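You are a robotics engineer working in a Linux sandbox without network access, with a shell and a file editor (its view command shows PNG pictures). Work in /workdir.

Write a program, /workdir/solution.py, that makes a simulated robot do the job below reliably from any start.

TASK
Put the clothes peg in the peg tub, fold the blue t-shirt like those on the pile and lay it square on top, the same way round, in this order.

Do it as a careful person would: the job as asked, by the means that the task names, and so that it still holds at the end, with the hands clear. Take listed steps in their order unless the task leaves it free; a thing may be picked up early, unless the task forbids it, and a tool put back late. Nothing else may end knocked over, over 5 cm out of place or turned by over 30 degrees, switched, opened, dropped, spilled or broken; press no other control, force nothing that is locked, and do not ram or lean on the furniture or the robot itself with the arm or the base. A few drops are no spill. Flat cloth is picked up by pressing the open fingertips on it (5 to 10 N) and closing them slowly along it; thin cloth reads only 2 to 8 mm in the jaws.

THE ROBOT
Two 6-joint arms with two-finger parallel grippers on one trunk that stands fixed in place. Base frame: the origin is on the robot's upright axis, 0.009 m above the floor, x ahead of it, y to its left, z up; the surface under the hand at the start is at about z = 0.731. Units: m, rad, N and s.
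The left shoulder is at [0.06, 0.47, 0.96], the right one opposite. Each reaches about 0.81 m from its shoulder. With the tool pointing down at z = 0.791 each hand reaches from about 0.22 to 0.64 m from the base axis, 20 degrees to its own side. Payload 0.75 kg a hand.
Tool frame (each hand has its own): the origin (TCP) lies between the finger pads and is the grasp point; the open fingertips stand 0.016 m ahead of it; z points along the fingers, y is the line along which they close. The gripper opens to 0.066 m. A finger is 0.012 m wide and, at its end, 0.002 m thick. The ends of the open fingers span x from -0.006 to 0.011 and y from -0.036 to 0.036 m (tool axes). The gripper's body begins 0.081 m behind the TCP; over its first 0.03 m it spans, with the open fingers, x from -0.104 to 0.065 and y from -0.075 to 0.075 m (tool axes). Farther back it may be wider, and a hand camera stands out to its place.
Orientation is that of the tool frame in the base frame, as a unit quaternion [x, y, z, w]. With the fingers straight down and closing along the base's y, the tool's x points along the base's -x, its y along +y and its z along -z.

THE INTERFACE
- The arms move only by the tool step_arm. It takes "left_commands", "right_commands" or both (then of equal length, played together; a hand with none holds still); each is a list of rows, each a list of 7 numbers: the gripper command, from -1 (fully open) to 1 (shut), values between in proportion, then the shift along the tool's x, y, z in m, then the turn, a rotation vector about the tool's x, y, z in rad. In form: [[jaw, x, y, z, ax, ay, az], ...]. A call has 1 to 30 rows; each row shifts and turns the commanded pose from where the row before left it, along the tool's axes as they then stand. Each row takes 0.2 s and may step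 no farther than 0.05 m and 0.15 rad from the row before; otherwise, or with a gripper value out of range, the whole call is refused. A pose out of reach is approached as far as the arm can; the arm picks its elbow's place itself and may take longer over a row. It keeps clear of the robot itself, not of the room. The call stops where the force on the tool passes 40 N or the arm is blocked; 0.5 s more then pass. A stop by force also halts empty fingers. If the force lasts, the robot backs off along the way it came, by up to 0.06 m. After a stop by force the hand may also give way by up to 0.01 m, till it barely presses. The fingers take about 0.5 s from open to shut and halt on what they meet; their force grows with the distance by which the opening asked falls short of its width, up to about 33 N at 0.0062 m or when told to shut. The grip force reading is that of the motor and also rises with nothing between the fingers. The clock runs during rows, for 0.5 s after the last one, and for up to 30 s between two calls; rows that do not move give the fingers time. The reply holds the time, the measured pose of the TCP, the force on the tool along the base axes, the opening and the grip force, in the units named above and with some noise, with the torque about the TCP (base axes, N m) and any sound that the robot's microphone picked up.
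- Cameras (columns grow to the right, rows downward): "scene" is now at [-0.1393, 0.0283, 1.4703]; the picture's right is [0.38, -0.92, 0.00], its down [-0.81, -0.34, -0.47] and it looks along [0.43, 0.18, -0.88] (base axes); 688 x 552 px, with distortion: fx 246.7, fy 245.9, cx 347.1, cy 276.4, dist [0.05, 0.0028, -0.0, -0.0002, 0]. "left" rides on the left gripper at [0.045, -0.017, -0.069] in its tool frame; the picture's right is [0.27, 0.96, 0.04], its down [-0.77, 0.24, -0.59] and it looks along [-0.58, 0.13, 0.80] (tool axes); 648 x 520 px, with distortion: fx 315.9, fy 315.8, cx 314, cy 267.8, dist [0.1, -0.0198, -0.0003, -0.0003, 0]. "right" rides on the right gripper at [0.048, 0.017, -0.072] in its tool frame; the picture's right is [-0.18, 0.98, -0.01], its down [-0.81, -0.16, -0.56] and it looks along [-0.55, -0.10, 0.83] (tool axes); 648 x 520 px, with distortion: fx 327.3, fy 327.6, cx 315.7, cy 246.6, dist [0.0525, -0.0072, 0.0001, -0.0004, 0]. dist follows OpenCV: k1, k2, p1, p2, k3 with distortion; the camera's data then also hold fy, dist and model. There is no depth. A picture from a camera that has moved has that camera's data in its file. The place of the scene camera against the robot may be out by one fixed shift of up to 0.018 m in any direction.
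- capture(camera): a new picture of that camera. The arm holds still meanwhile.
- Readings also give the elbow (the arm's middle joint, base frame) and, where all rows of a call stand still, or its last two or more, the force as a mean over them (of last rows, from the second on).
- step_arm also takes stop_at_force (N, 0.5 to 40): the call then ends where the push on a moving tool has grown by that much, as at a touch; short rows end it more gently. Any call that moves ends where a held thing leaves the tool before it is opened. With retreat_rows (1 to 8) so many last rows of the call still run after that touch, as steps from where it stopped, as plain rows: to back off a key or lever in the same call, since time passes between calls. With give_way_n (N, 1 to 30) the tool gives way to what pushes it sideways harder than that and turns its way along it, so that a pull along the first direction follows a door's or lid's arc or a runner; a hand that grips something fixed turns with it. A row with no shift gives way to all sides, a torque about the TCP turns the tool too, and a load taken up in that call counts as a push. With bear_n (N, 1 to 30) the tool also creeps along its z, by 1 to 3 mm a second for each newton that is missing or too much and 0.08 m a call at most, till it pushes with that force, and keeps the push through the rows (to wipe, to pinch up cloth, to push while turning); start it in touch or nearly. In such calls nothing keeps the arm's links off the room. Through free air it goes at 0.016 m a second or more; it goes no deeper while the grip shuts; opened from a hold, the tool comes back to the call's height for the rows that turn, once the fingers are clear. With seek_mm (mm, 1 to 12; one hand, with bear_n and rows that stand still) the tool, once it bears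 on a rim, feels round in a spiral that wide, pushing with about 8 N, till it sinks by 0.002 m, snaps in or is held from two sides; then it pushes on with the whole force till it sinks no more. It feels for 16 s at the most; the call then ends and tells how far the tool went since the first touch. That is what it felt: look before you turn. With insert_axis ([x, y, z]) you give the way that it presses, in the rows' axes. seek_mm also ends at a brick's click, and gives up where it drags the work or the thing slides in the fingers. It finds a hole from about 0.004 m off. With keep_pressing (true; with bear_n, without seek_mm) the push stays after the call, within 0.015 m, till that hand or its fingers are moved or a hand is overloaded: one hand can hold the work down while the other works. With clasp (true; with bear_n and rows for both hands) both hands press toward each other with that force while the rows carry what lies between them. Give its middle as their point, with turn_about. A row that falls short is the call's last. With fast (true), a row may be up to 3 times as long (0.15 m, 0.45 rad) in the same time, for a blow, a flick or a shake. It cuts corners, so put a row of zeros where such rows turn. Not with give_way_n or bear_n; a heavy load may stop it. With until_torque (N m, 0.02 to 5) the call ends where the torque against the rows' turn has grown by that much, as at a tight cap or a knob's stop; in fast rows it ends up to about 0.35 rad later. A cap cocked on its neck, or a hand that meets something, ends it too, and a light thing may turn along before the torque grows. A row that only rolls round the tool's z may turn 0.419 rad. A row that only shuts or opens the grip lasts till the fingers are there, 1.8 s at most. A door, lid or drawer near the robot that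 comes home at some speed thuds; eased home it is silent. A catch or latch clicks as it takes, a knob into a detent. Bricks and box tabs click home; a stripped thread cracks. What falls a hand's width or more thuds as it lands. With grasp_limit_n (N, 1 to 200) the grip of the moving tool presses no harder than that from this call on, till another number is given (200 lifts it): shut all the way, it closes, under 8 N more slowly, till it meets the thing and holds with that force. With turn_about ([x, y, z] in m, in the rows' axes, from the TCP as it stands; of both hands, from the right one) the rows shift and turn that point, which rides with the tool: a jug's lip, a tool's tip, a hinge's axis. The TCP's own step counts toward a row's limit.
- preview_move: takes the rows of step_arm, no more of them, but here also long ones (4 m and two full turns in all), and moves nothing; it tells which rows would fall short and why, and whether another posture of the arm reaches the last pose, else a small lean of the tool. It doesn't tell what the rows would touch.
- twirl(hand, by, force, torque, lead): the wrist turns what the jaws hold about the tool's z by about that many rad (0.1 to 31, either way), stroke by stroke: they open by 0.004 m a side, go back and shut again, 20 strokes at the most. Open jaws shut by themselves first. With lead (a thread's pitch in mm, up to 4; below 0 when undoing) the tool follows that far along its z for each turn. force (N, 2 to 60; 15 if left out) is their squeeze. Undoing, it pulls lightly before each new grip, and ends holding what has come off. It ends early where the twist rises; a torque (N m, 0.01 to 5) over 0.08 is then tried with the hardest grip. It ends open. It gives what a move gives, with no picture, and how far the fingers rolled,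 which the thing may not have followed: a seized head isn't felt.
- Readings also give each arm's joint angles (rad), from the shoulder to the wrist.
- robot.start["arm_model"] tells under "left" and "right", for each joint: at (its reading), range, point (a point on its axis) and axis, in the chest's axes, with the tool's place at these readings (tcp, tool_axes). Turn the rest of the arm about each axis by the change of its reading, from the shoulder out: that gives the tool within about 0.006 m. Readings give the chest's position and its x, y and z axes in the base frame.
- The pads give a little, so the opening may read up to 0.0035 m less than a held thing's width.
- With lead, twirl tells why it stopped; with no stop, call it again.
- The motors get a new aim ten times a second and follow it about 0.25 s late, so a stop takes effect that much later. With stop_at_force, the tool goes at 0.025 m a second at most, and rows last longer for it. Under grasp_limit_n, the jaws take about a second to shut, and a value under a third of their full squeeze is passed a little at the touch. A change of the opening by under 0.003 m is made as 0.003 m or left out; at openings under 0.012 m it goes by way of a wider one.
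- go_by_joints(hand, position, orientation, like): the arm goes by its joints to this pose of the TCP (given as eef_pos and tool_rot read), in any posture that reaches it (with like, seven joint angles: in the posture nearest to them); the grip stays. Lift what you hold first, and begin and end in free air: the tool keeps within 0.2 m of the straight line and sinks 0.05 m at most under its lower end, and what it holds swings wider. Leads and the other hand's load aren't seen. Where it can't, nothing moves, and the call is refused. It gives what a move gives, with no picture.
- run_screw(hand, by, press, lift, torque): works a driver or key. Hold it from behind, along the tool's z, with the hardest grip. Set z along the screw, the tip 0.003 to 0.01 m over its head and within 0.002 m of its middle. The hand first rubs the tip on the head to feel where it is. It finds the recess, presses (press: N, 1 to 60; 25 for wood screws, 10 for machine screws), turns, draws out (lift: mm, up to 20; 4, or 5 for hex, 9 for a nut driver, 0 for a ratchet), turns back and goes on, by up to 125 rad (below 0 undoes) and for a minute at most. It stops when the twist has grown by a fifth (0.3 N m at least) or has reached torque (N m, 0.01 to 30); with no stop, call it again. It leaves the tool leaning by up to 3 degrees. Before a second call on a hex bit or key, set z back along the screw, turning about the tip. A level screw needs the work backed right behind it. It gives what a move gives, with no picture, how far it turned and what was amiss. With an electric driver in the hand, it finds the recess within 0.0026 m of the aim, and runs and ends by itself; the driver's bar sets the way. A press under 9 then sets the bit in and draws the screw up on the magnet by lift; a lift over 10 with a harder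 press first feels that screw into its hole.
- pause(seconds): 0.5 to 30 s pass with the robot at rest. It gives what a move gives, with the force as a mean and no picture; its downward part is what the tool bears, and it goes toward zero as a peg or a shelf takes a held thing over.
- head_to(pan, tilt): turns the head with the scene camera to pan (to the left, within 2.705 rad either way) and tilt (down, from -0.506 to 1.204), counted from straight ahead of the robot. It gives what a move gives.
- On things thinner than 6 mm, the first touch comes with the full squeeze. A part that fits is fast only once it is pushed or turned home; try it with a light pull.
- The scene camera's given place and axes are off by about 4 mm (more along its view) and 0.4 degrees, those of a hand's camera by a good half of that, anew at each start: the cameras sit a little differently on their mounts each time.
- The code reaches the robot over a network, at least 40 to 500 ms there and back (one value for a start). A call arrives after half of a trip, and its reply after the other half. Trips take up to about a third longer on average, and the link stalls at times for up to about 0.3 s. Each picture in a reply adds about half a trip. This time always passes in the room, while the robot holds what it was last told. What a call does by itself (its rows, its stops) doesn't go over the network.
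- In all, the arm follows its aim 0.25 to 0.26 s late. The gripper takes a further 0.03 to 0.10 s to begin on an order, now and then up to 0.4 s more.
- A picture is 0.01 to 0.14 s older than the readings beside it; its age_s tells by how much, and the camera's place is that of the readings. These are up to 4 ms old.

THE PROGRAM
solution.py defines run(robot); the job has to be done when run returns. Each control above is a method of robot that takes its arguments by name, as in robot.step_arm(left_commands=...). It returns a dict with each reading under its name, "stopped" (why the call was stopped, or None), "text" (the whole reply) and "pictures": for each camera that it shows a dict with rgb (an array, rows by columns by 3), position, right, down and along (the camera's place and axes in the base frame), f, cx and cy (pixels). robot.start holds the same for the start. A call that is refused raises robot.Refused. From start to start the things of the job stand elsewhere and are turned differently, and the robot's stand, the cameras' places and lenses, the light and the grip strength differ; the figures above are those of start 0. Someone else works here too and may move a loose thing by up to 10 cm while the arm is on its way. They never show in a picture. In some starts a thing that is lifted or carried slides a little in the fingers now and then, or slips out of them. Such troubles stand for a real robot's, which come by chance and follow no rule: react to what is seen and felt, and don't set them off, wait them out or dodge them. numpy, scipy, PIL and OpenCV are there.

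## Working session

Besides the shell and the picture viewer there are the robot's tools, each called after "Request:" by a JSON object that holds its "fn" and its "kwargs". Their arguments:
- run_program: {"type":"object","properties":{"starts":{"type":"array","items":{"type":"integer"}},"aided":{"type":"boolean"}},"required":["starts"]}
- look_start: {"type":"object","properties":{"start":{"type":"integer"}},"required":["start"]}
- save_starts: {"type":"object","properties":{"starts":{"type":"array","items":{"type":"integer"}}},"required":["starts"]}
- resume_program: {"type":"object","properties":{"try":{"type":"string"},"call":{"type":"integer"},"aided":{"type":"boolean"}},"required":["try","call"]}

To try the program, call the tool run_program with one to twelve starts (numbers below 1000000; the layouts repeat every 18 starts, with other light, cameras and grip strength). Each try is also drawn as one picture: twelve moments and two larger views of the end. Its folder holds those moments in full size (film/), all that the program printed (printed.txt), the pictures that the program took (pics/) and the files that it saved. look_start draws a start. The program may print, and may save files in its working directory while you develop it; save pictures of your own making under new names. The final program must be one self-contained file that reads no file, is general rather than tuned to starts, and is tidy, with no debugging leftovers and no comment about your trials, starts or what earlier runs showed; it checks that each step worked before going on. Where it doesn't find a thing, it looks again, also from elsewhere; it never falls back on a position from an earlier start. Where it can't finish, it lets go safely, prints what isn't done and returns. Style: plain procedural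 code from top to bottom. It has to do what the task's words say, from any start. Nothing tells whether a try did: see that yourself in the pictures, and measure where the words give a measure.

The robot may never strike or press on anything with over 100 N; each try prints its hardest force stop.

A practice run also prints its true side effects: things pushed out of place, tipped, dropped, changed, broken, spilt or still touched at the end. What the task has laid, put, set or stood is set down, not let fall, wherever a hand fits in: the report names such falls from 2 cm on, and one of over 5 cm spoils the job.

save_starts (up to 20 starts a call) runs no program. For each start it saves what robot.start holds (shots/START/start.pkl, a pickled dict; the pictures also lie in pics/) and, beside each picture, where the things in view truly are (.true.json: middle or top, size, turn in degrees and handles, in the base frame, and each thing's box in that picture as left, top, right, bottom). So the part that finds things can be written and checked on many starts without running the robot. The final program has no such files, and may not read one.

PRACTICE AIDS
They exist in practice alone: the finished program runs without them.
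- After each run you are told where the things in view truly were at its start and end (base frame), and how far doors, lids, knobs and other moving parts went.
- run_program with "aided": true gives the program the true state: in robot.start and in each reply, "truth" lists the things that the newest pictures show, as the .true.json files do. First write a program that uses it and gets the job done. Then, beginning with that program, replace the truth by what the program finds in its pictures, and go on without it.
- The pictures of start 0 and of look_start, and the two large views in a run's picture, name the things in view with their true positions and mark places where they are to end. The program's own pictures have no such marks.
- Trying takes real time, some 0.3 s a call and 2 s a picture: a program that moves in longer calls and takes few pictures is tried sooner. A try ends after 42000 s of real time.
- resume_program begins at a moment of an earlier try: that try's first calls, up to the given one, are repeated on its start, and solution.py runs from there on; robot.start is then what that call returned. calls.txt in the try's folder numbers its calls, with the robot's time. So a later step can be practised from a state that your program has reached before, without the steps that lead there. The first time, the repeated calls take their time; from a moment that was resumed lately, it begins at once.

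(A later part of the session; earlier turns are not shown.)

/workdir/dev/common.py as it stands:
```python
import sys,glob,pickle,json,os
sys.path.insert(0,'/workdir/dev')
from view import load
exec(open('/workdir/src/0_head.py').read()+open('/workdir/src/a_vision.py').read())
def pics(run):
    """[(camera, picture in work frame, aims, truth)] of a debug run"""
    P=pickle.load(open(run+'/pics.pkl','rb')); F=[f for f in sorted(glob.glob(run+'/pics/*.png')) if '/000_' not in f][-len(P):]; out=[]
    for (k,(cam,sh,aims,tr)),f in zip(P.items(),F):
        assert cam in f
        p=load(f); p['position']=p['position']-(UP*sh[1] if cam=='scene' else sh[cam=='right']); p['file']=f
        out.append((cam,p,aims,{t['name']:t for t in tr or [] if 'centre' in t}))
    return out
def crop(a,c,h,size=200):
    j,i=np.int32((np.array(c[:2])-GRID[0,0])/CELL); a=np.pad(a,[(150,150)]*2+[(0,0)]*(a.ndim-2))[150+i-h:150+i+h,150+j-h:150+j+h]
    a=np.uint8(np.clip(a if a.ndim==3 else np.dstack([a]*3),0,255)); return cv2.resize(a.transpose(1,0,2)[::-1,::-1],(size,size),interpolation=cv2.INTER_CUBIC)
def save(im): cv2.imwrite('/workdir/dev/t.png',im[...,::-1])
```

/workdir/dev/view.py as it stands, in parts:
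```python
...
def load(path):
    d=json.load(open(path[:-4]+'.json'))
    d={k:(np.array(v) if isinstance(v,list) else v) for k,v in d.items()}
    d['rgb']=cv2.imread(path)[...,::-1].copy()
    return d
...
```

```bash
cd /workdir && cat src/a_vision.py src/c_peg.py
```

```text
# ---------------------------------------------------------------- seeing

def top_view(picture, height):
    """The picture redrawn on the level plane at this height; columns run along x, rows along y."""
    rays = np.dstack([GRID, np.full(GRID.shape[:2], height)]) - picture["position"]
    depth = np.maximum(rays @ picture["along"], 1e-3)
    x, y = rays @ picture["right"] / depth, rays @ picture["down"] / depth
    radius2 = np.minimum(x * x + y * y, 3.5)
    gain = 1 + picture["dist"][0] * radius2 + picture["dist"][1] * radius2 ** 2
    columns = np.float32(x * gain * picture["f"] + picture["cx"])
    rows = np.float32(y * gain * picture["fy"] + picture["cy"])
    rgb = cv2.GaussianBlur(np.float32(picture["rgb"]), (0, 0), 0.5)
    return cv2.remap(rgb, columns, rows, cv2.INTER_LINEAR) + 1


def tint(view, more, less):
    """How far one colour channel outweighs another, from -1 to 1, whatever the brightness."""
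    return (view[..., more] - view[..., less]) / (view[..., more] + view[..., less])


def sample(image, points):
    """Values of a top view's map at points in metres."""
    cells = (np.asarray(points) - GRID[0, 0]) / CELL
    return ndimage.map_coordinates(np.float32(image), [cells[..., 1], cells[..., 0]], order=1, mode="nearest")


def within(point, radius):
    return np.linalg.norm(GRID - point[:2], axis=-1) < radius


def largest(mask):
    labels, count = ndimage.label(mask)
    return labels == 1 + np.argmax(np.bincount(labels.ravel())[1:]) if count else mask


def table_colour(view):
    bare = WORK_AREA & (tint(view, BLUE, RED) < -0.05) & (view.sum(-1) > 120)
    return np.median(view[bare], axis=0)


def shirt_mask(view):
    """Where the blue shirt lies, with its print."""
    blueness = tint(view, BLUE, RED)
    core = largest(ndimage.binary_opening((blueness > 0.12) & (view[..., BLUE] > 45), iterations=2))
    if core.sum() * CELL ** 2 < 0.008:
        return None
    half_covered = tint(np.median(view[core], axis=0) + table_colour(view), BLUE, RED)
    mask = ndimage.binary_dilation(core, iterations=3) & (blueness > half_covered)
    return ndimage.binary_fill_holes(mask)


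def find_print(view, area):
    """The middle of the shirt's round orange print, from its border with the blue."""
    blueness = tint(view, BLUE, RED)
    orange = (blueness < -0.2) & (tint(view, RED, GREEN) > 0.1) & (view[..., RED] > 50) & area
    orange = largest(ndimage.binary_opening(orange, iterations=2))
    rim = orange & ~ndimage.binary_erosion(orange) & ndimage.binary_dilation(blueness > 0.15, iterations=5)
    points = GRID[rim]
    if len(points) < 45:
        return None
    fit = optimize.least_squares(lambda c: np.linalg.norm(points - c[:2], axis=1) - c[2],
                                 [*points.mean(0), 0.04], loss="cauchy", f_scale=0.0015)
    return fit.x[:2] if 0.03 < fit.x[2] < 0.05 and np.median(np.abs(fit.fun)) < 0.002 else None


def on_shirt(shirt, points):
    """Table places of points given from the hem's middle: toward the collar, and to the left of that."""
    return shirt["hem"] + turned(np.asarray(points) * shirt["scale"], shirt["heading"])


def halved_outline():
    return np.array([[HALF_FOLD + 0.006, 0], [HALF_FOLD + 0.006, 0.16], [0.25, 0.166], [0.265, 0.2], [0.31, 0.21],
                     [0.36, 0.166], [2 * HALF_FOLD, 0.164], [2 * HALF_FOLD, 0.135], *SHIRT_OUTLINE[-3:]])


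def find_shirt(picture, half_outline):
    """Fits the outline of the flat or the halved t-shirt to the blue area."""
    mask = shirt_mask(top_view(picture, CLOTH))
    if mask is None:
        return None
    outside = (ndimage.distance_transform_edt(~mask) - ndimage.distance_transform_edt(mask)) * CELL
    corners = mirrored(half_outline)
    outline = np.vstack([np.linspace(a, b, int(np.linalg.norm(b - a) / 0.01) + 1, endpoint=False)
                         for a, b in zip(corners, corners[1:])])

    def as_shirt(values):
        return {"hem": values[:2], "heading": values[2], "scale": values[3], "mask": mask, "outside": outside}

    def gaps(values):
        return np.append(sample(outside, on_shirt(as_shirt(values), outline)), 0.1 * (values[3] - 1))

    middle, units, fits = GRID[mask].mean(0), np.array([1, 1, 300, 3]), []
    along = (corners[:, 0].min() + corners[:, 0].max()) / 2 - 0.005
    for headings in np.arange(-44, 316, 4).reshape(6, -1):
        values = min((np.array([*(middle - along * direction(heading)), heading, 1]) for heading in headings),
                     key=lambda guess: np.abs(gaps(guess)).sum())
        for tolerance in (0.01, 0.003):
            fit = optimize.least_squares(lambda change: gaps(values + (change - 1) * units), np.ones(4),
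                                         loss="cauchy", f_scale=tolerance, diff_step=5e-4, x_scale=0.01, max_nfev=30)
            values = values + (fit.x - 1) * units
        fits.append({**as_shirt(values), "match": np.mean(np.abs(fit.fun) < 0.006)})
    return max(fits, key=lambda shirt: shirt["match"])


def find_peg(view, area):
    """A thin red thing of a peg's length: its middle and the heading of its long side."""
    redness = np.maximum(tint(view, RED, GREEN), -0.05) * (view[..., RED] > 40)
    redness = cv2.morphologyEx(redness, cv2.MORPH_TOPHAT, cv2.getStructuringElement(cv2.MORPH_ELLIPSE, (19, 19)))
    found = []
    for _ in range(5):
        peak = np.argmax(cv2.blur(redness, (3, 3)) * area)
        level, around = redness.flat[peak], within(GRID.reshape(-1, 2)[peak], 0.09)
        if level < 0.15:
            break
        labels, _ = ndimage.label(ndimage.binary_closing((redness > 0.38 * level) & around, iterations=3))
        blob = labels == labels.flat[peak]
        area = area & ~ndimage.binary_dilation(blob, iterations=3)
        if blob.sum() < 100:
            continue
        heading = (heading_of(np.linalg.eigh(np.cov(GRID[blob].T))[1][:, 1]) + 90) % 180 - 90
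        low, high = np.percentile(turned(GRID[blob], -heading), [0.5, 99.5], axis=0)
        length, width = high - low
        if 0.05 < length < 0.1 and 0.01 < width < 0.5 * length:
            found.append((level - 10 * abs(length - 0.072), heading, turned((low + high) / 2, heading)))
    if not found:
        return None
    _, heading, middle = max(found, key=lambda entry: entry[0])
    return {"middle": middle, "heading": heading}


def draw_template(outline, foot_shift, wall_level):
    """How a thing shows in a top view at the height of its top, with the walls that face the camera."""
    half = int((np.linalg.norm(outline, axis=1).max() + np.linalg.norm(foot_shift) + 0.015) / CELL)
    top, foot = (np.int32(np.round(4 * (points / CELL + half) + 1.5)) for points in (outline, outline + foot_shift))
    fine = np.zeros((8 * half + 4, 8 * half + 4), np.float32)
    cv2.fillConvexPoly(fine, cv2.convexHull(np.vstack([top, foot])), wall_level)
    cv2.fillPoly(fine, [top], 1.0)
    template = cv2.resize(fine, None, fx=0.25, fy=0.25, interpolation=cv2.INTER_AREA)
    weight = cv2.dilate(np.float32(template > 0), cv2.getStructuringElement(cv2.MORPH_ELLIPSE, (15, 15)))
    return cv2.GaussianBlur(template, (0, 0), 1), weight


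def find_shape(score, area, half_outline, headings, lens, wall_height=0.0, wall_level=0.0):
    """Where an outline best explains a score map; lens is the camera's place, its z counted from the thing's top."""
    outline = mirrored(half_outline)
    length, width = np.ptp(outline, axis=0)
    inner, outer = (cv2.blur(score, (int(side / CELL),) * 2) for side in (0.8 * width, 1.7 * length))
    blobs = (inner - outer) * area
    padded = cv2.copyMakeBorder(score, 150, 150, 150, 150, cv2.BORDER_REPLICATE)

    def match(near, heading, scale, reach):
        foot_shift = (lens[:2] - near) * wall_height / (lens[2] + wall_height)
        template, weight = draw_template(turned(outline * scale, heading), foot_shift, wall_level)
        column, row = np.int32(np.round((near - GRID[0, 0]) / CELL)) + 150
        span = len(template) // 2 + reach
        window = padded[row - span:row + span + 1, column - span:column + span + 1]
        result = cv2.matchTemplate(window, template, cv2.TM_CCOEFF_NORMED, mask=weight)
        _, quality, _, cell = cv2.minMaxLoc(np.where(np.abs(result) <= 1, result, 0))
        middle = GRID[0, 0] + CELL * (np.array([column, row]) - 150 + cell - reach)
        return {"match": quality, "middle": middle, "heading": heading, "scale": scale}

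    def best(shapes):
        return max(shapes, key=lambda shape: shape["match"])

    shapes = []
    for _ in range(3):
        near = GRID.reshape(-1, 2)[np.argmax(blobs)]
        blobs = blobs * ~within(near, width)
        shapes += [match(near, heading, (1, 1), 15) for heading in headings]
    shape = best(shapes)
    for step in (3, 1):
        shape = best(match(shape["middle"], shape["heading"] + step * k, shape["scale"], 3) for k in range(-3, 4))
        shape = best(match(shape["middle"], shape["heading"], (along, across), 3)
                     for along in (0.96, 1, 1.04) for across in (0.96, 1, 1.04))
    return shape if shape["match"] > 0.7 else None


def find_tub(picture, area=WORK_AREA):
    view = top_view(picture, TUB_HEIGHT)
    blueness = tint(view, BLUE, RED)
    paleness = np.clip(blueness - tint(table_colour(view), BLUE, RED), -0.03, 0.35)
    paleness[ndimage.binary_dilation(blueness > 0.15, iterations=4)] = 0
    red = ndimage.binary_dilation(tint(view, RED, GREEN) > tint(table_colour(view), RED, GREEN) + 0.08, iterations=4)
    paleness[red] = ndimage.grey_closing(paleness, size=19)[red]
    lens = picture["position"] - UP * TUB_HEIGHT
    return find_shape(paleness, area, TUB_OUTLINE, range(-90, 90, 10), lens, TUB_HEIGHT, 0.55)


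def find_pile(picture):
    """The pile's yellow top shirt; its heading points to the collar."""
    view = top_view(picture, PILE_HEIGHT - 0.006)
    yellowness = np.clip(tint(view, GREEN, BLUE) - tint(table_colour(view), GREEN, BLUE), 0, 0.5)
    return find_shape(yellowness, WORK_AREA, PILE_OUTLINE, range(-180, 180, 6), picture["position"])



def find_packet(picture):
    """The folded blue shirt on the pile: the middle, heading and size of the rectangle that it fills best."""
    mask = shirt_mask(top_view(picture, PILE_HEIGHT + 0.015))
    if mask is None:
        return None
    heading = min(range(-45, 45), key=lambda turn: np.ptp(np.percentile(turned(GRID[mask], -turn), [2, 98], axis=0), axis=0).prod())
    low, high = np.percentile(turned(GRID[mask], -heading), [0.3, 99.7], axis=0)
    return {"middle": turned((low + high) / 2, heading), "heading": heading, "size": high - low}

def seek(arms, name, finder):
    """What the finder makes of a scene picture; it looks again from other sides where that is nothing."""
    found = finder(look(arms))
    for pan, tilt in ((0.35, 1.1), (-0.35, 0.8)):
        if found is None:
            log("    ! looking again for", name)  #DBG
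            park(arms)
            arms[0]["robot"].head_to(pan=pan, tilt=tilt)
            found = finder(look(arms))
            arms[0]["robot"].head_to(**HEAD_POSE)
    if found is None:
        raise RuntimeError(f"the {name} was not found")
    return found


def calibrate(arm, arms):
    """Ties the hand's readings to the table by a touch, and to the scene camera by the shirt's print."""
    for _ in range(3):
        scene = look(arms)
        view = top_view(scene, CLOTH)
        mask = shirt_mask(view)
        if mask is None:
            mask = seek(arms, "blue t-shirt", lambda picture: shirt_mask(top_view(picture, CLOTH)))
        spot = find_print(view, mask)
        hover = pose(GRID[mask].mean(0) if spot is None else spot, 0.028, -50 * arm["sign"], 10)
        move([arm], [raised(hover, 0.1), hover], opening=WIDE)
        close_up = capture(arm)
        press([arm], 6)
        error = UP * (fingertips(arm) - 0.002)
        arm["shift"], arm["aim"] = arm["shift"] + error, raised(arm["aim"], -error[2])
        rise([arm], 0.08)
        area = within(hover, 0.08)
        by_scene = find_print(top_view(scene, CLOTH + error[2] * (arm is arms[1])), area)
        by_hand = find_print(top_view(close_up, CLOTH + error[2]), area)
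        log("cal", arm["side"], arm["shift"][2].round(4), by_scene, by_hand)  #DBG
        if by_scene is not None and by_hand is not None and np.linalg.norm(by_hand - by_scene) < 0.035:
            arm["shift"][:2] += by_hand - by_scene
            arm["aim"] = arm["aim"] - [*(by_hand - by_scene), 0, 0, 0, 0]
            return
        park([arm])


# ---------------------------------------------------------------- the peg

def peg_pose(arm, middle, heading, height):
    """A pose across the peg, leaning along it no more than the reach demands."""
    bearing = heading_of(from_shoulder(arm, middle))
    yaw = bearing + (heading - bearing + 90) % 180 - 90
    options = np.array([pose(middle, height, yaw, lean) for lean in range(36)])
    return options[np.argmax(reachable(arm, options))]


def pick_peg(arm, peg, ground):
    """Takes the peg from a surface of this height, by the hand's own camera; tells whether it is held."""
    move([arm], peg_pose(arm, peg["middle"], peg["heading"], 0.11), opening=WIDE)
    for _ in range(4):
        hover = peg_pose(arm, peg["middle"], peg["heading"], 0.045)
        move([arm], hover)
        peg = find_peg(top_view(capture(arm), ground + 0.012), within(hover, 0.14))
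        log("peg", arm["side"], hover.round(3), peg)  #DBG
        if peg is None:
            break
        if np.linalg.norm(peg["middle"] - hover[:2]) < 0.012:
            trim(arm)
            grasp = peg_pose(arm, peg["middle"], peg["heading"], ground + PEG_GRIP_HEIGHT)
            move([arm], [raised(grasp, 0.025), grasp], step=0.015, opening=0.05)
            set_jaws([arm], 0)
            show("peg", [arm])  #DBG
            break
    rise([arm], 0.07)
    show("peg up", [arm])  #DBG
    return 0.006 < reading(arm, "gripper_width") < 0.035


def hand_over_peg(arm, view):
    """Sets the peg down crosswise on a plain spot that both hands reach."""
    room = ndimage.distance_transform_edt(tint(view, BLUE, RED) > 0.12) + 1
    spot = GRID.reshape(-1, 2)[np.argmax(room * within(SHARED_SPOT, 0.06))]
    aim = pose(spot, CLOTH + PEG_GRIP_HEIGHT, -90 * arm["sign"], np.linalg.norm(arm["aim"][4:]))
    move([arm], [raised(aim, 0.07), raised(aim, 0.02), aim])
    set_jaws([arm], 0.04)
    rise([arm], 0.05)


def lower_into_tub(arms, tub):
    """Lays the peg that the left hand holds on the floor of the tub; tells whether it was let go."""
    left = arms[0]
    for _ in range(3):
        move([left], peg_pose(left, tub["middle"], tub["heading"], 0.155))
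        tub = seek(arms, "peg tub", find_tub)
        log("tub", left["aim"], tub)  #DBG
        if np.linalg.norm(tub["middle"] - left["aim"][:2]) < 0.015:
            break
    aim = peg_pose(left, tub["middle"], tub["heading"], PEG_GRIP_HEIGHT + 0.004)
    move([left], [raised(aim, 0.14), raised(aim, TUB_HEIGHT + 0.012)])
    trim(left)
    free = reading(left, "ft_force")[2]
    move([left], raised(aim, TUB_HEIGHT - 0.016), step=0.01)
    show("rim", [left], free)  #DBG
    if reading(left, "ft_force")[2] - free > 4:
        rise([left], 0.1)
        return False
    move([left], aim, step=0.012)
    show("in tub", [left])  #DBG
    set_jaws([left], reading(left, "gripper_width") + 0.014)
    rise([left], 0.06)
    move([left], raised(aim, 0.1), opening=WIDE)
    return True


def lies_in_tub(peg, tub):
    return peg is not None and np.all(np.abs(turned(peg["middle"] - tub["middle"], -tub["heading"])) < (0.032, 0.032))


def holds_peg(arm):
    return arm["opening"] == 0 and holds(arm)


def put_peg_in_tub(arms):
    left, right = arms
    for _ in range(8):
        picture = look(arms)
        tub = find_tub(picture) or seek(arms, "peg tub", find_tub)
        outside = WORK_AREA & ~within(tub["middle"], 0.05)
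        peg = None if holds_peg(left) else find_peg(top_view(picture, 0.012), outside)
        if peg is not None:
            cloth = shirt_mask(top_view(picture, CLOTH))
            arm = left if np.linalg.norm(from_shoulder(left, peg["middle"])) < 0.66 else right
            picked = pick_peg(arm, peg, 0 if cloth is None else CLOTH * sample(cloth, [peg["middle"]])[0])
            if picked and arm is right:
                hand_over_peg(right, top_view(picture, CLOTH))
            if not picked or arm is right:
                park([arm])
                continue
            rise([left], 0.07)
        if not holds_peg(left):
            move([left], [peg_pose(left, tub["middle"], tub["heading"], height) for height in (0.16, 0.11)], opening=WIDE)
        elif not lower_into_tub(arms, tub):
            continue
        peg = find_peg(top_view(capture(left), 0.015), within(left["aim"], 0.06))
        rise([left], 0.05)
        park([left])
        log("inside", peg)  #DBG
        if lies_in_tub(peg, seek(arms, "peg tub", find_tub)):
            return
    raise RuntimeError("the peg could not be put in the tub")
```

```bash
cd /workdir; ls dev runs | head -80
```

```text
dev:
b.py
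common.py
dry.py
fit.py
kin.py
lg.sh
lib0.py
lib1.py
lib2.py
lib3.py
mk.py
ov.py
ov0.png
ov1.png
planB.py
planC.py
planD.py
planH.py
planN.py
planQ.py
planU.py
sag.py
stiff.py
t.png
tv.py
v.py
view.py
vn.py

runs:
002_start2
003_start2
004_start2
004_start24
004_start42
004_start6
005_start12
005_start2
005_start6
005_start7
006_start2
006_start6
007_start2
008_start12
008_start2
008_start6
008_start7
009_start12
009_start2
010_start12
011_start12
012_start12
013_start12
013_start20
013_start24
013_start43
014_start12
015_start12
015_start20
015_start42
015_start61
019_start110
019_start111
019_start113
019_start119
019_start121
019_start122
020_start180
020_start182
020_start191
020_start194
021_start181
021_start184
021_start186
021_start187
021_start188
021_start189
021_start190
021_start192
```

```bash
cd /workdir && cat /tmp/x.py dev/v.py dev/lg.sh; cat /tmp/e.py; ls runs | tail -18; cat runs/025_start254/printed.txt | head -30; ls runs/025_start254
```

```text
real_lay = lay
def lay(arms, pile, half):
    global SIDE_FOLD_PATH
    rng = np.random.default_rng(START)
    for k in range(5):
        u = rng.choice([-1, 0, 1], 8) * (k < 4)
        s0, y0, t0, t1, h, yr, tn, hb = np.array([-.028, .07, 9, 10, .165, -.11, 0, 0]) + u * [.02, .02, 9, 8, .015, .015, 9, .015]
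        SIDE_FOLD_PATH = ((s0, y0 + .015, .37, 0, t0), (s0, y0, .32, 0, t0), (-.008, y0 - .095, .225, tn, t0), (-.008, yr, h, tn, t1), (-.008, -.04, .145 + hb, tn / 2, .8 * t1), (-.008, .03, .08 + hb, 0, .5 * t1), (-.008, .068, .028, 0, 0))
        log('U', u.tolist()); real_lay(arms, pile, half)
VARIANTS={254:{},258:dict(B_IN=.026),259:dict(B_ACROSS=.11),264:dict(B_IN=.05),252:dict(B_IN=.026,B_ACROSS=.11),253:{},263:dict(OPENING=.066),266:dict(A_ACROSS=.092),260:dict(STRETCH=.005),261:dict(OPENING=.066,B_ACROSS=.11)}
"""v.py RUNPREFIX.. : per run: halved, rev, held, laid, close-ups"""
exec(open('/workdir/dev/common.py').read())
S=int(os.environ.get('S',230)); rows=[]
for run in sorted(sum([glob.glob('/workdir/runs/'+a+'*') for a in sys.argv[1:]],[])):
    P=pics(run); K=list(pickle.load(open(run+'/pics.pkl','rb'))); mk=lambda n:pickle.load(open(f'{run}/{n}.pkl','rb'))[0] if os.path.exists(f'{run}/{n}.pkl') else None
    a=mk('half') or 0; b=mk('laid')
    if b is None: continue
    sc=[(k,p) for k,p in zip(K,P) if p[0]=='scene' and p[1]['along'][2]<-.3]
    post=[p for k,p in sc if k>a]; last=[p for k,p in sc if k>b]; lf=[p for k,p in zip(K,P) if p[0]!='scene' and k>a]
    def packet(p):
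        v=top_view(p[1],.055); m=shirt_mask(v); return crop(v,GRID[m].mean(0) if m is not None else [.4,-.2],80,S)
    r=[crop(top_view(post[0][1],.003),[.4,.03],130,S),packet(last[0]),packet(last[-1])]
    r=np.hstack(r); r=np.ascontiguousarray(np.pad(r,((0,0),(0,max(0,S*int(os.environ.get('N',9))//3+1-r.shape[1])),(0,0)))); cv2.putText(r,run.split('start')[-1],(4,16),0,.55,(255,255,255),2); rows.append(r)
C=int(os.environ.get('C',2)); rows+=[0*rows[0]]*(-len(rows)%C)
save(np.vstack([np.hstack(rows[i:i+C]) for i in range(0,len(rows),C)]))
#!/bin/bash
# lg.sh RUNPREFIX [pattern] [max]
for d in runs/$1*; do echo "== $d"; grep -E "${2:-close|!|FAIL|pile}" $d/log.txt | cut -c1-${WD:-130} | head -${3:-10}; done
def put_peg_in_tub(arms):
    print(lower_into_tub(arms, seek(arms,'t',find_tub))); park(arms)
023_start223
023_start228
024_start234
024_start235
024_start236
024_start240
024_start241
024_start245
024_start246
024_start248
025_start252
025_start253
025_start254
025_start258
025_start259
025_start263
025_start264
025_start266
calls.txt
film
film.png
half.pkl
laid.pkl
log.txt
peg.pkl
pics
pics.pkl
printed.txt
solution.py
```

View /workdir/dev/t.png

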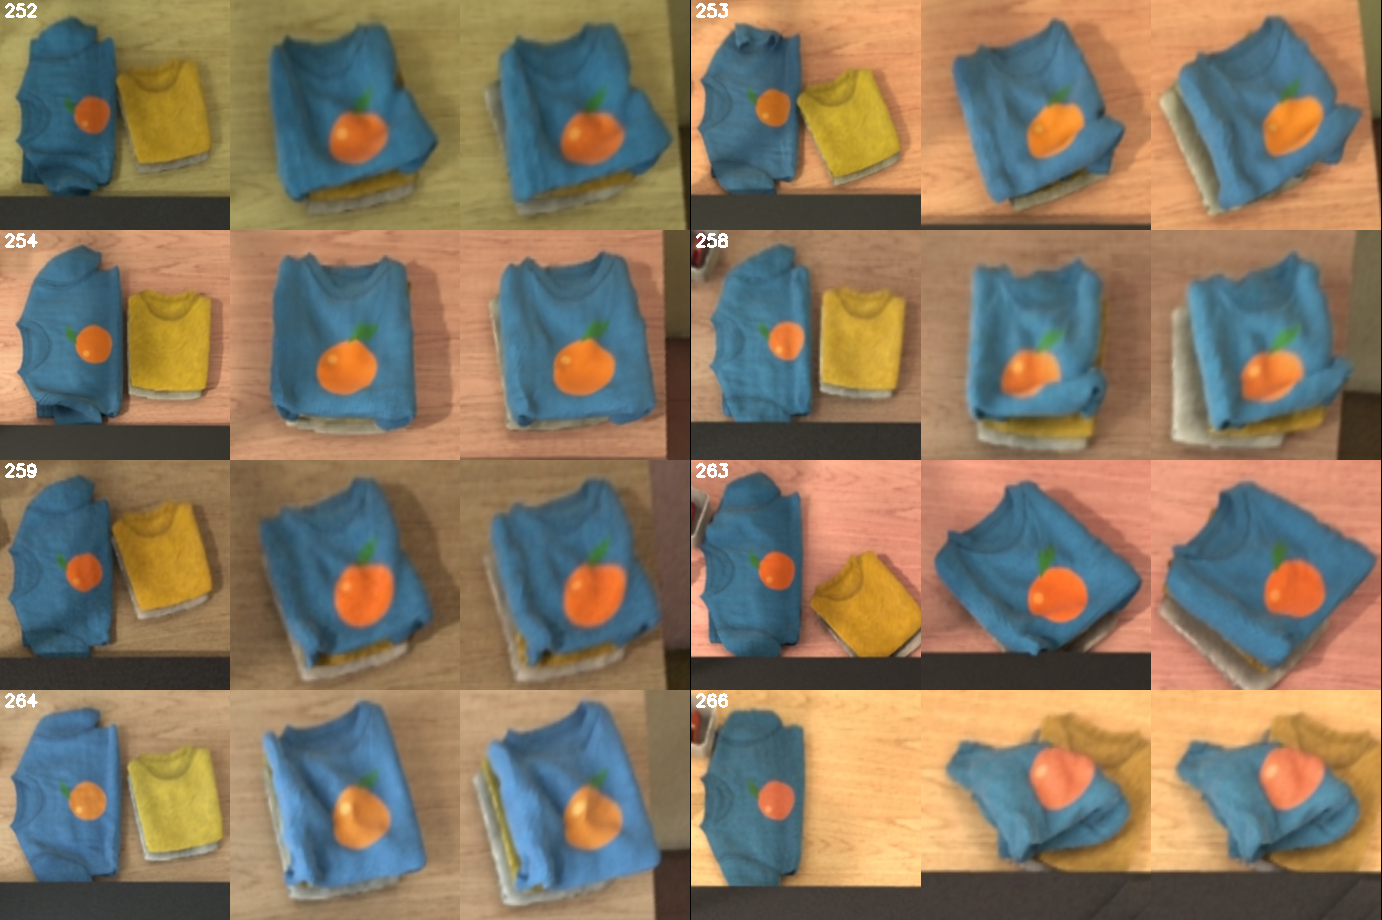

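```bash
cd /workdir && WD=150 dev/lg.sh 025_start26 'push|PILE| ! |TRUE (laid|end)' 30; WD=150 dev/lg.sh 025_start25 'push|PILE|TRUE end' 30
```

```text
== runs/025_start263
 76 push   t145 r [387, -181, 11] e [5, 1, 2] ln30 Fz 1.1 mx-0.04 w 65.9
PILE [0.383, -0.418] 16.0 white [-2, 4] -2.0
    ! 95 right hand short: row 11 (row 11: the arm would meet the robot's body; short by 0.008 m and 0.0 rad)
 95 !      t180 l [312, -11, 66] e [1, -1, -3] ln0 Fz -1.0 mx0.04 w 6.1
 95 !      t180 r [202, -112, 70] e [4, 0, 1] ln28 Fz 1.0 mx0.02 w 6.8
    ! 99 right hand short: row 11 (row 11: the arm would meet the robot's body; short by 0.005 m and 0.0 rad)
 99 !      t190 l [312, -10, 68] e [0, 0, -1] ln0 Fz -1.2 mx0.03 w 6.1
 99 !      t190 r [199, -116, 73] e [1, -4, 4] ln28 Fz 0.5 mx0.01 w 6.8
TRUE laid [[-124, -97], [92, -81], [87, 100], [-105, 85]] neck [97, -1] own [[90, 42], [44, 3], [-39, 48], [4, -22]] top 47
    ! 122 left hand short: row 17 (row 17: the arm would meet the robot's body; short by 0.021 m and 0.0 rad)
122 !      t239 l [256, 32, 49] e [0, 0, 22] ln30 Fz 0.4 mx-0.09 w 65.9
    ! 123 left hand short: row 1 (row 1: the arm would meet the robot's body; short by 0.024 m and 0.0 rad)
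123 !      t240 l [256, 32, 47] e [0, 0, 27] ln30 Fz 1.7 mx-0.01 w 65.9
    ! 124 left hand short: row 1 (row 1: the arm would meet the robot's body; short by 0.043 m and 0.017 rad)
124 !      t241 l [256, 32, 47] e [0, 0, 34] ln30 Fz 0.4 mx0.00 w 65.9
    ! 125 left hand short: row 1 (row 1: the arm would meet the robot's body; short by 0.025 m and 0.0 rad)
125 !      t242 l [256, 32, 47] e [0, 0, 40] ln30 Fz 1.6 mx-0.05 w 65.9
    ! 126 left hand short: row 1 (row 1: the arm would meet the robot's body; short by 0.047 m and 0.017 rad)
126 !      t243 l [256, 32, 47] e [-3, 8, 40] ln30 Fz 0.4 mx-0.04 w 65.9
    ! 127 left hand short: row 1 (row 1: the arm would meet the robot's body; short by 0.049 m and 0.017 rad)
127 !      t244 l [256, 32, 47] e [-5, 16, 40] ln30 Fz 1.8 mx-0.00 w 65.9
    ! 128 left hand short: row 1 (row 1: the arm would meet the robot's body; short by 0.027 m and 0.0 rad)
128 !      t245 l [256, 32, 47] e [-8, 23, 40] ln30 Fz 0.5 mx-0.05 w 65.9
    ! 129 left hand short: row 1 (row 1: the arm would meet the robot's body; short by 0.033 m and 0.0 rad)
129 !      t246 l [256, 32, 47] e [-13, 37, 40] ln30 Fz 0.9 mx-0.06 w 65.9
    ! 130 left hand short: row 1 (row 1: the arm would meet the robot's body; short by 0.037 m and 0.0 rad)
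130 !      t246 l [256, 32, 47] e [-18, 51, 40] ln30 Fz 0.7 mx-0.00 w 65.9
    ! 131 left hand short: row 1 (row 1: the arm would meet the robot's body; short by 0.042 m and 0.0 rad)
131 !      t247 l [256, 32, 47] e [-23, 65, 40] ln30 Fz 1.4 mx-0.06 w 65.9
    ! 132 left hand short: row 1 (row 1: the arm would meet the robot's body; short by 0.047 m and 0.0 rad)
== runs/025_start264
    ! 75 stopped in row 2 (right hand): the force on the tool changed by as much as was asked; the commanded pose now lies on the row's line, as far a
 75 !      t121 r [441, -431, 9] e [3, -15, 2] ln30 Fz -0.5 mx0.06 w 66.0
    ! 77 stopped in row 3 (right hand): the force on the tool changed by as much as was asked; the commanded pose now lies on the row's line, as far a
 77 !      t124 r [439, -434, 10] e [3, -31, 2] ln30 Fz 0.4 mx0.06 w 66.0
 79 push   t137 r [401, -194, 11] e [0, -3, 2] ln30 Fz 3.7 mx0.07 w 66.0
PILE [0.421, -0.323] 6.0 white [0, 5] -3.0
TRUE laid [[-129, -90], [109, -82], [85, 88], [-110, 94]] neck [104, -2] own [[43, 25], [35, 1], [-1, 68], [5, -22]] top 43
126 push   t238 l [405, -141, 17] e [8, 1, 8] ln30 Fz 4.2 mx-0.03 w 65.8
PILE [0.416, -0.226] 12.0 white [-2, 12] -1.0
133 push   t255 r [424, -241, 9] e [6, -7, 0] ln30 Fz 3.9 mx-0.11 w 66.0
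PILE [0.446, -0.338] 13.0 white [-1, 12] -1.0
TRUE end [[-129, -95], [109, -85], [84, 88], [-113, 89]] neck [104, -6] own [[43, 24], [34, -1], [-2, 66], [5, -25]] top 43
== runs/025_start266
    ! 78 stopped in row 1 (right hand): the force on the tool changed by as much as was asked; the commanded pose now lies on the row's line, as far a
 78 !      t128 r [286, -528, 11] e [-1, -21, 4] ln30 Fz -0.3 mx0.03 w 65.9
    ! 80 stopped in row 2 (right hand): the force on the tool changed by as much as was asked; the commanded pose now lies on the row's line, as far a
 80 !      t130 r [288, -541, 11] e [-1, -27, 3] ln30 Fz -0.3 mx0.02 w 65.7
    ! 82 stopped in row 2 (right hand): the force on the tool changed by as much as was asked; the commanded pose now lies on the row's line, as far a
 82 !      t133 r [288, -554, 10] e [-2, -26, 3] ln30 Fz 2.2 mx-0.06 w 65.7
    ! 84 stopped in row 2 (right hand): the force on the tool changed by as much as was asked; the commanded pose now lies on the row's line, as far a
 84 !      t136 r [287, -564, 10] e [-4, -24, 3] ln30 Fz -0.3 mx0.04 w 65.9
 85 push   t137 r [288, -584, 10] e [4, -5, 3] ln30 Fz 0.8 mx0.01 w 65.9
PILE [0.315, -0.41] -16.0 white [-2, -1] -2.0
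    ! drawn in left [ 0.383 -0.227  0.411  5.75   0.     0.   ]
    ! drawn in left [ 0.381 -0.26   0.411  0.812  0.     0.   ]
    ! drawn in left [ 0.378 -0.293  0.411 -4.125  0.     0.   ]
    ! drawn in left [ 0.375 -0.326  0.411 -9.062  0.     0.   ]
    ! drawn in left [  0.372  -0.359   0.411 -14.      0.      0.   ]
    ! drawn in left [  0.372  -0.359   0.411 -14.      0.      0.   ]
    ! drawn in left [  0.371  -0.363   0.394 -14.      0.      0.   ]
    ! drawn in left [  0.37   -0.368   0.378 -14.      0.      0.   ]
    ! drawn in left [  0.369  -0.373   0.361 -14.      0.      0.   ]
    ! drawn in left [  0.367  -0.391   0.345 -15.5     0.      0.   ]
    ! drawn in left [  0.366  -0.409   0.329 -17.      0.      0.   ]
    ! drawn in left [  0.365  -0.427   0.314 -18.5     0.      0.   ]
    ! drawn in left [  0.364  -0.445   0.298 -20.      0.      0.   ]
    ! drawn in left [  0.363  -0.463   0.282 -21.5     0.      0.   ]
    ! drawn in left [  0.361  -0.481   0.266 -23.      0.      0.   ]
    ! drawn in left [  0.358  -0.493   0.251 -23.      0.      0.   ]
    ! drawn in left [  0.355  -0.505   0.237 -23.      0.      0.   ]
    ! drawn in left [  0.351  -0.517   0.222 -23.      0.      0.   ]
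    ! drawn in left [  0.348  -0.529   0.208 -23.      0.      0.   ]
    ! drawn in left [  0.348  -0.529   0.208 -23.      0.      0.   ]
== runs/025_start252
 92 push   t143 r [400, -187, 11] e [10, -1, 2] ln30 Fz 3.2 mx0.10 w 65.9
PILE [0.413, -0.313] 11.0 white [-1, 7] -3.0
137 push   t241 l [394, -131, 16] e [3, 3, 7] ln30 Fz 2.5 mx-0.02 w 65.9
PILE [0.417, -0.219] 11.0 white [-2, 9] 0.0
144 push   t257 r [399, -202, 16] e [-2, 11, 7] ln30 Fz 3.5 mx0.18 w 65.9
PILE [0.425, -0.289] 9.0 white [-5, 16] 5.0
TRUE end [[-83, -117], [97, -76], [83, 95], [-126, 88]] neck [95, 13] own [[84, 53], [44, 23], [-23, 48], [-31, -6]] top 43
== runs/025_start253
 90 push   t164 r [390, -177, 16] e [6, -3, 7] ln30 Fz 3.0 mx-0.13 w 65.9
PILE [0.395, -0.312] 13.0 white [-1, 8] -2.0
144 push   t282 l [368, -133, 12] e [0, -1, 3] ln30 Fz 0.8 mx-0.02 w 65.9
PILE [0.409, -0.225] 25.0 white [1, 5] -5.0
151 push   t299 r [392, -195, 12] e [-1, 4, 3] ln30 Fz 0.1 mx0.01 w 65.9
PILE [0.431, -0.278] 27.0 white [-12, 28] -5.0
TRUE end [[-128, -69], [104, -64], [78, 94], [-117, 103]] neck [91, -11] own [[61, 35], [31, 22], [-59, 49], [-5, -11]] top 53
== runs/025_start254
 87 push   t166 r [375, -188, 7] e [-1, 0, -2] ln30 Fz 1.6 mx-0.01 w 65.9
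PILE [0.37, -0.349] -7.0 white [-2, -2] -3.0
136 push   t283 l [382, -146, 13] e [2, 3, 4] ln34 Fz 2.8 mx0.05 w 65.9
PILE [0.398, -0.235] 2.0 white [-2, 3] -1.0
143 push   t303 r [383, -244, 18] e [1, 8, 9] ln30 Fz 4.4 mx0.04 w 65.5
PILE [0.386, -0.331] 4.0 white [0, 12] 2.0
TRUE end [[-127, -96], [93, -76], [79, 97], [-124, 93]] neck [93, 5] own [[68, 47], [26, 13], [-28, 56], [-2, -25]] top 40
== runs/025_start258
 91 push   t142 r [382, -185, 12] e [5, -1, 3] ln30 Fz 1.0 mx-0.05 w 65.8
PILE [0.366, -0.365] -4.0 white [-2, 3] -3.0
140 push   t244 l [389, -139, 13] e [2, 1, 4] ln35 Fz 0.9 mx0.04 w 66.0
PILE [0.385, -0.225] 2.0 white [-3, 31] -8.0
147 push   t263 r [374, -262, 8] e [-1, 0, -1] ln30 Fz -1.7 mx0.04 w 66.0
PILE [0.389, -0.39] 6.0 white [-2, 34] -8.0
TRUE end [[-82, -88], [89, -73], [89, 106], [-108, 90]] neck [101, 14] own [[88, 31], [77, 8], [-20, 50], [16, -35]] top 57
== runs/025_start259
 80 push   t136 r [416, -165, 5] e [-6, 9, -4] ln30 Fz -0.8 mx-0.05 w 66.0
PILE [0.49, -0.296] 14.0 white [-1, 9] -3.0
128 push   t239 l [431, -107, 16] e [3, 0, 7] ln30 Fz 2.6 mx0.09 w 66.0
PILE [0.47, -0.197] 15.0 white [-2, 9] 0.0
139 push   t264 r [459, -200, 9] e [0, 1, 0] ln30 Fz 3.4 mx0.15 w 65.6
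PILE [0.498, -0.299] 13.0 white [-1, 9] 0.0
TRUE end [[-103, -104], [109, -87], [90, 91], [-117, 80]] neck [107, -5] own [[73, 28], [56, 11], [5, 63], [-4, -25]] top 46
```

```bash
cd /workdir && python3 - <<'E'
import json,glob,numpy as np
for n in range(18):
    f=glob.glob(f'shots/{n}/pics/*scene*.true.json')
    if not f: continue
    T=json.load(open(f[0])); T=T if isinstance(T,list) else T.get('things',T)
    d={t['name']:t for t in T}
    y,w,b,tub=d['folded yellow t-shirt'],d.get('folded white t-shirt'),d['blue t-shirt'],[v for k,v in d.items() if 'tub' in k][0]
    if n==0: print(y,w,b,list(d),sep='\n')
    print(n,np.round(y['centre'],3),y['yaw']+90,np.round(np.subtract(w['centre'],y['centre'])*1000) if w else None,w['yaw']-y['yaw'] if w else None,'tub',np.round(tub['centre'][:2],2))
E
```

```text
{'name': 'folded yellow t-shirt', 'centre': [0.413, -0.313, 0.762], 'size': [0.189, 0.229, 0.021], 'yaw': -79.0, 'tilt': 0, 'foot_top_z': [0.752, 0.773], 'box': [478, 247, 544, 313]}
{'name': 'folded white t-shirt', 'centre': [0.412, -0.306, 0.741], 'size': [0.189, 0.229, 0.021], 'yaw': -82.0, 'tilt': 0, 'foot_top_z': [0.729, 0.753], 'box': [475, 253, 536, 318]}
{'name': 'blue t-shirt', 'centre': [0.422, 0.097, 0.734], 'corners': [[0.66, -0.057, 0.733], [0.641, 0.274, 0.733], [0.289, 0.337, 0.733], [0.253, -0.037, 0.744]], 'top_z': 0.763, 'own_corners': [[0.66, -0.057, 0.733], [0.641, 0.274, 0.733], [0.289, 0.337, 0.733], [0.39, -0.059, 0.757]], 'lies_open': 1.0, 'neck': [0.221, 0.079, 0.733], 'box': [311, 188, 446, 295]}
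['clothes peg', 'peg tub', 'blue t-shirt', 'vinegar bottle', 'oil bottle', 'folded yellow t-shirt', 'folded white t-shirt', 'red cap', 'shaker cap', 'cruet stand']
0 [ 0.413 -0.313  0.762] 11.0 [ -1.   7. -21.] -3.0 tub [0.52 0.37]
1 [ 0.395 -0.312  0.764] 13.0 [ -1.   8. -21.] -2.0 tub [0.46 0.38]
2 [ 0.37  -0.349  0.766] -7.0 [ -2.  -3. -21.] -3.0 tub [0.54 0.37]
3 [ 0.405 -0.332  0.766] 18.0 [ -2.   9. -21.] -3.0 tub [0.56 0.37]
4 [ 0.379 -0.334  0.77 ] -10.0 [ -1.  -2. -22.] -3.0 tub [0.57 0.3 ]
5 [ 0.377 -0.36   0.765] -8.0 [ -2.   0. -21.] -3.0 tub [0.65 0.26]
6 [ 0.366 -0.365  0.765] -4.0 [ -2.   3. -21.] -3.0 tub [0.59 0.27]
7 [ 0.49  -0.296  0.77 ] 14.0 [ -1.   9. -21.] -3.0 tub [0.49 0.35]
8 [ 0.329 -0.361  0.767] 4.0 [  1.   6. -22.] -3.0 tub [0.55 0.36]
9 [ 0.429 -0.324  0.766] -2.0 [ -2.   0. -22.] -2.0 tub [0.4  0.35]
10 [ 0.45  -0.346  0.772] 1.0 [ -2.   4. -21.] -3.0 tub [0.57 0.34]
11 [ 0.383 -0.418  0.779] 16.0 [ -2.   4. -21.] -2.0 tub [0.51 0.29]
12 [ 0.421 -0.323  0.769] 6.0 [  0.   5. -21.] -3.0 tub [0.47 0.37]
13 [ 0.339 -0.333  0.768] -4.0 [ -1.   0. -21.] -3.0 tub [0.46 0.37]
14 [ 0.315 -0.41   0.775] -16.0 [ -2.  -1. -22.] -2.0 tub [0.56 0.27]Traceback (most recent call last):
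  File "<stdin>", line 9, in <module>
KeyError: 'centre'
```

```bash
cd /workdir && for d in runs/024* runs/025*; do echo -n "$d "; grep -E '^pile' $d/log.txt | cut -c1-90; done; python3 - <<'E'
import pickle,numpy as np
s=pickle.load(open('/workdir/shots/0/start.pkl','rb'))
m=s['arm_model']['right']
print([j['range'] for j in m['joints']] if 'joints' in m else m)
E
ls runs/025_start263/film; cat dev/common.py
```

```text
runs/024_start234 pile [ 0.346 -0.106] 11 home [ 0.41  -0.308] 11
runs/024_start235 pile [ 0.326 -0.094] 18 home [ 0.386 -0.306] 13
runs/024_start236 pile [ 0.384 -0.116] -15 home [ 0.364 -0.358] -7
runs/024_start240 pile [ 0.374 -0.116] -2 home [ 0.366 -0.362] -3
runs/024_start241 pile [ 0.406 -0.096] 16 home [ 0.47  -0.296] 14
runs/024_start245 pile [ 0.302 -0.128] 22 home [ 0.378 -0.422] 17
runs/024_start246 pile [ 0.374 -0.108] 11 home [ 0.41  -0.318] 6
runs/024_start248 runs/025_start252 pile [ 0.388 -0.082] 12 home [ 0.398 -0.31 ] 11
runs/025_start253 pile [ 0.362 -0.068] 24 home [ 0.382 -0.302] 14
runs/025_start254 pile [ 0.386 -0.09 ] -1 home [ 0.358 -0.348] -6
runs/025_start258 pile [ 0.392 -0.096] -4 home [ 0.36  -0.358] -4
runs/025_start259 pile [ 0.42 -0.08] 17 home [ 0.48  -0.294] 15
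runs/025_start263 pile [ 0.306 -0.106] 42 home [ 0.376 -0.412] 17
runs/025_start264 pile [ 0.392 -0.108] 12 home [ 0.424 -0.33 ] 6
runs/025_start266 pile [ 0.31 -0.41] -14 home [ 0.31 -0.41] -14
{'at': [0.96639, 0.56915, 0.0, 1.08577, 0.0, 1.51128, 0.96045], 'range': [[-3.05433, 3.05433], [-1.81514, 1.22173], [0.0, 0.0], [0.03491, 3.10669], [-3.05433, 3.05433], [-1.8326, 2.19911], [-3.05433, 3.05433]], 'point': [[0.06, -0.47, -0.0481], [0.06, -0.47, 0.0], [0.06, -0.47, 0.0], [0.1804, -0.2957, 0.2206], [0.2936, -0.1317, 0.2038], [0.3503, -0.0497, 0.1954], [0.3488, -0.0518, 0.0907]], 'axis': [[0.0, 0.0, 1.0], [-0.8228, 0.5683, 0.0], [0.0, 0.0, 0.0], [-0.8228, 0.5683, 0.0], [0.5663, 0.8199, -0.084], [-0.8228, 0.5683, 0.0], [-0.014, -0.0203, -0.9997]], 'slides': [False, False, False, False, False, False, False], 'tcp': [0.3475, -0.0537, -0.0043], 'tool_axes': [[-0.9999, -0.005, 0.0133], [-0.0053, 0.9998, -0.0202], [-0.0132, -0.0203, -0.9997]]}
00_0s.png
01_21s.png
02_48s.png
03_69s.png
04_88s.png
05_116s.png
06_153s.png
07_190s.png
08_234s.png
09_271s.png
10_290s.png
11_293s.png
import sys,glob,pickle,json,os
sys.path.insert(0,'/workdir/dev')
from view import load
exec(open('/workdir/src/0_head.py').read()+open('/workdir/src/a_vision.py').read())
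def pics(run):
    """[(camera, picture in work frame, aims, truth)] of a debug run"""
    P=pickle.load(open(run+'/pics.pkl','rb')); F=[f for f in sorted(glob.glob(run+'/pics/*.png')) if '/000_' not in f][-len(P):]; out=[]
    for (k,(cam,sh,aims,tr)),f in zip(P.items(),F):
        assert cam in f
        p=load(f); p['position']=p['position']-(UP*sh[1] if cam=='scene' else sh[cam=='right']); p['file']=f
        out.append((cam,p,aims,{t['name']:t for t in tr or [] if 'centre' in t}))
    return out
def crop(a,c,h,size=200):
    j,i=np.int32((np.array(c[:2])-GRID[0,0])/CELL); a=np.pad(a,[(150,150)]*2+[(0,0)]*(a.ndim-2))[150+i-h:150+i+h,150+j-h:150+j+h]
    a=np.uint8(np.clip(a if a.ndim==3 else np.dstack([a]*3),0,255)); return cv2.resize(a.transpose(1,0,2)[::-1,::-1],(size,size),interpolation=cv2.INTER_CUBIC)
def save(im): cv2.imwrite('/workdir/dev/t.png',im[...,::-1])
```

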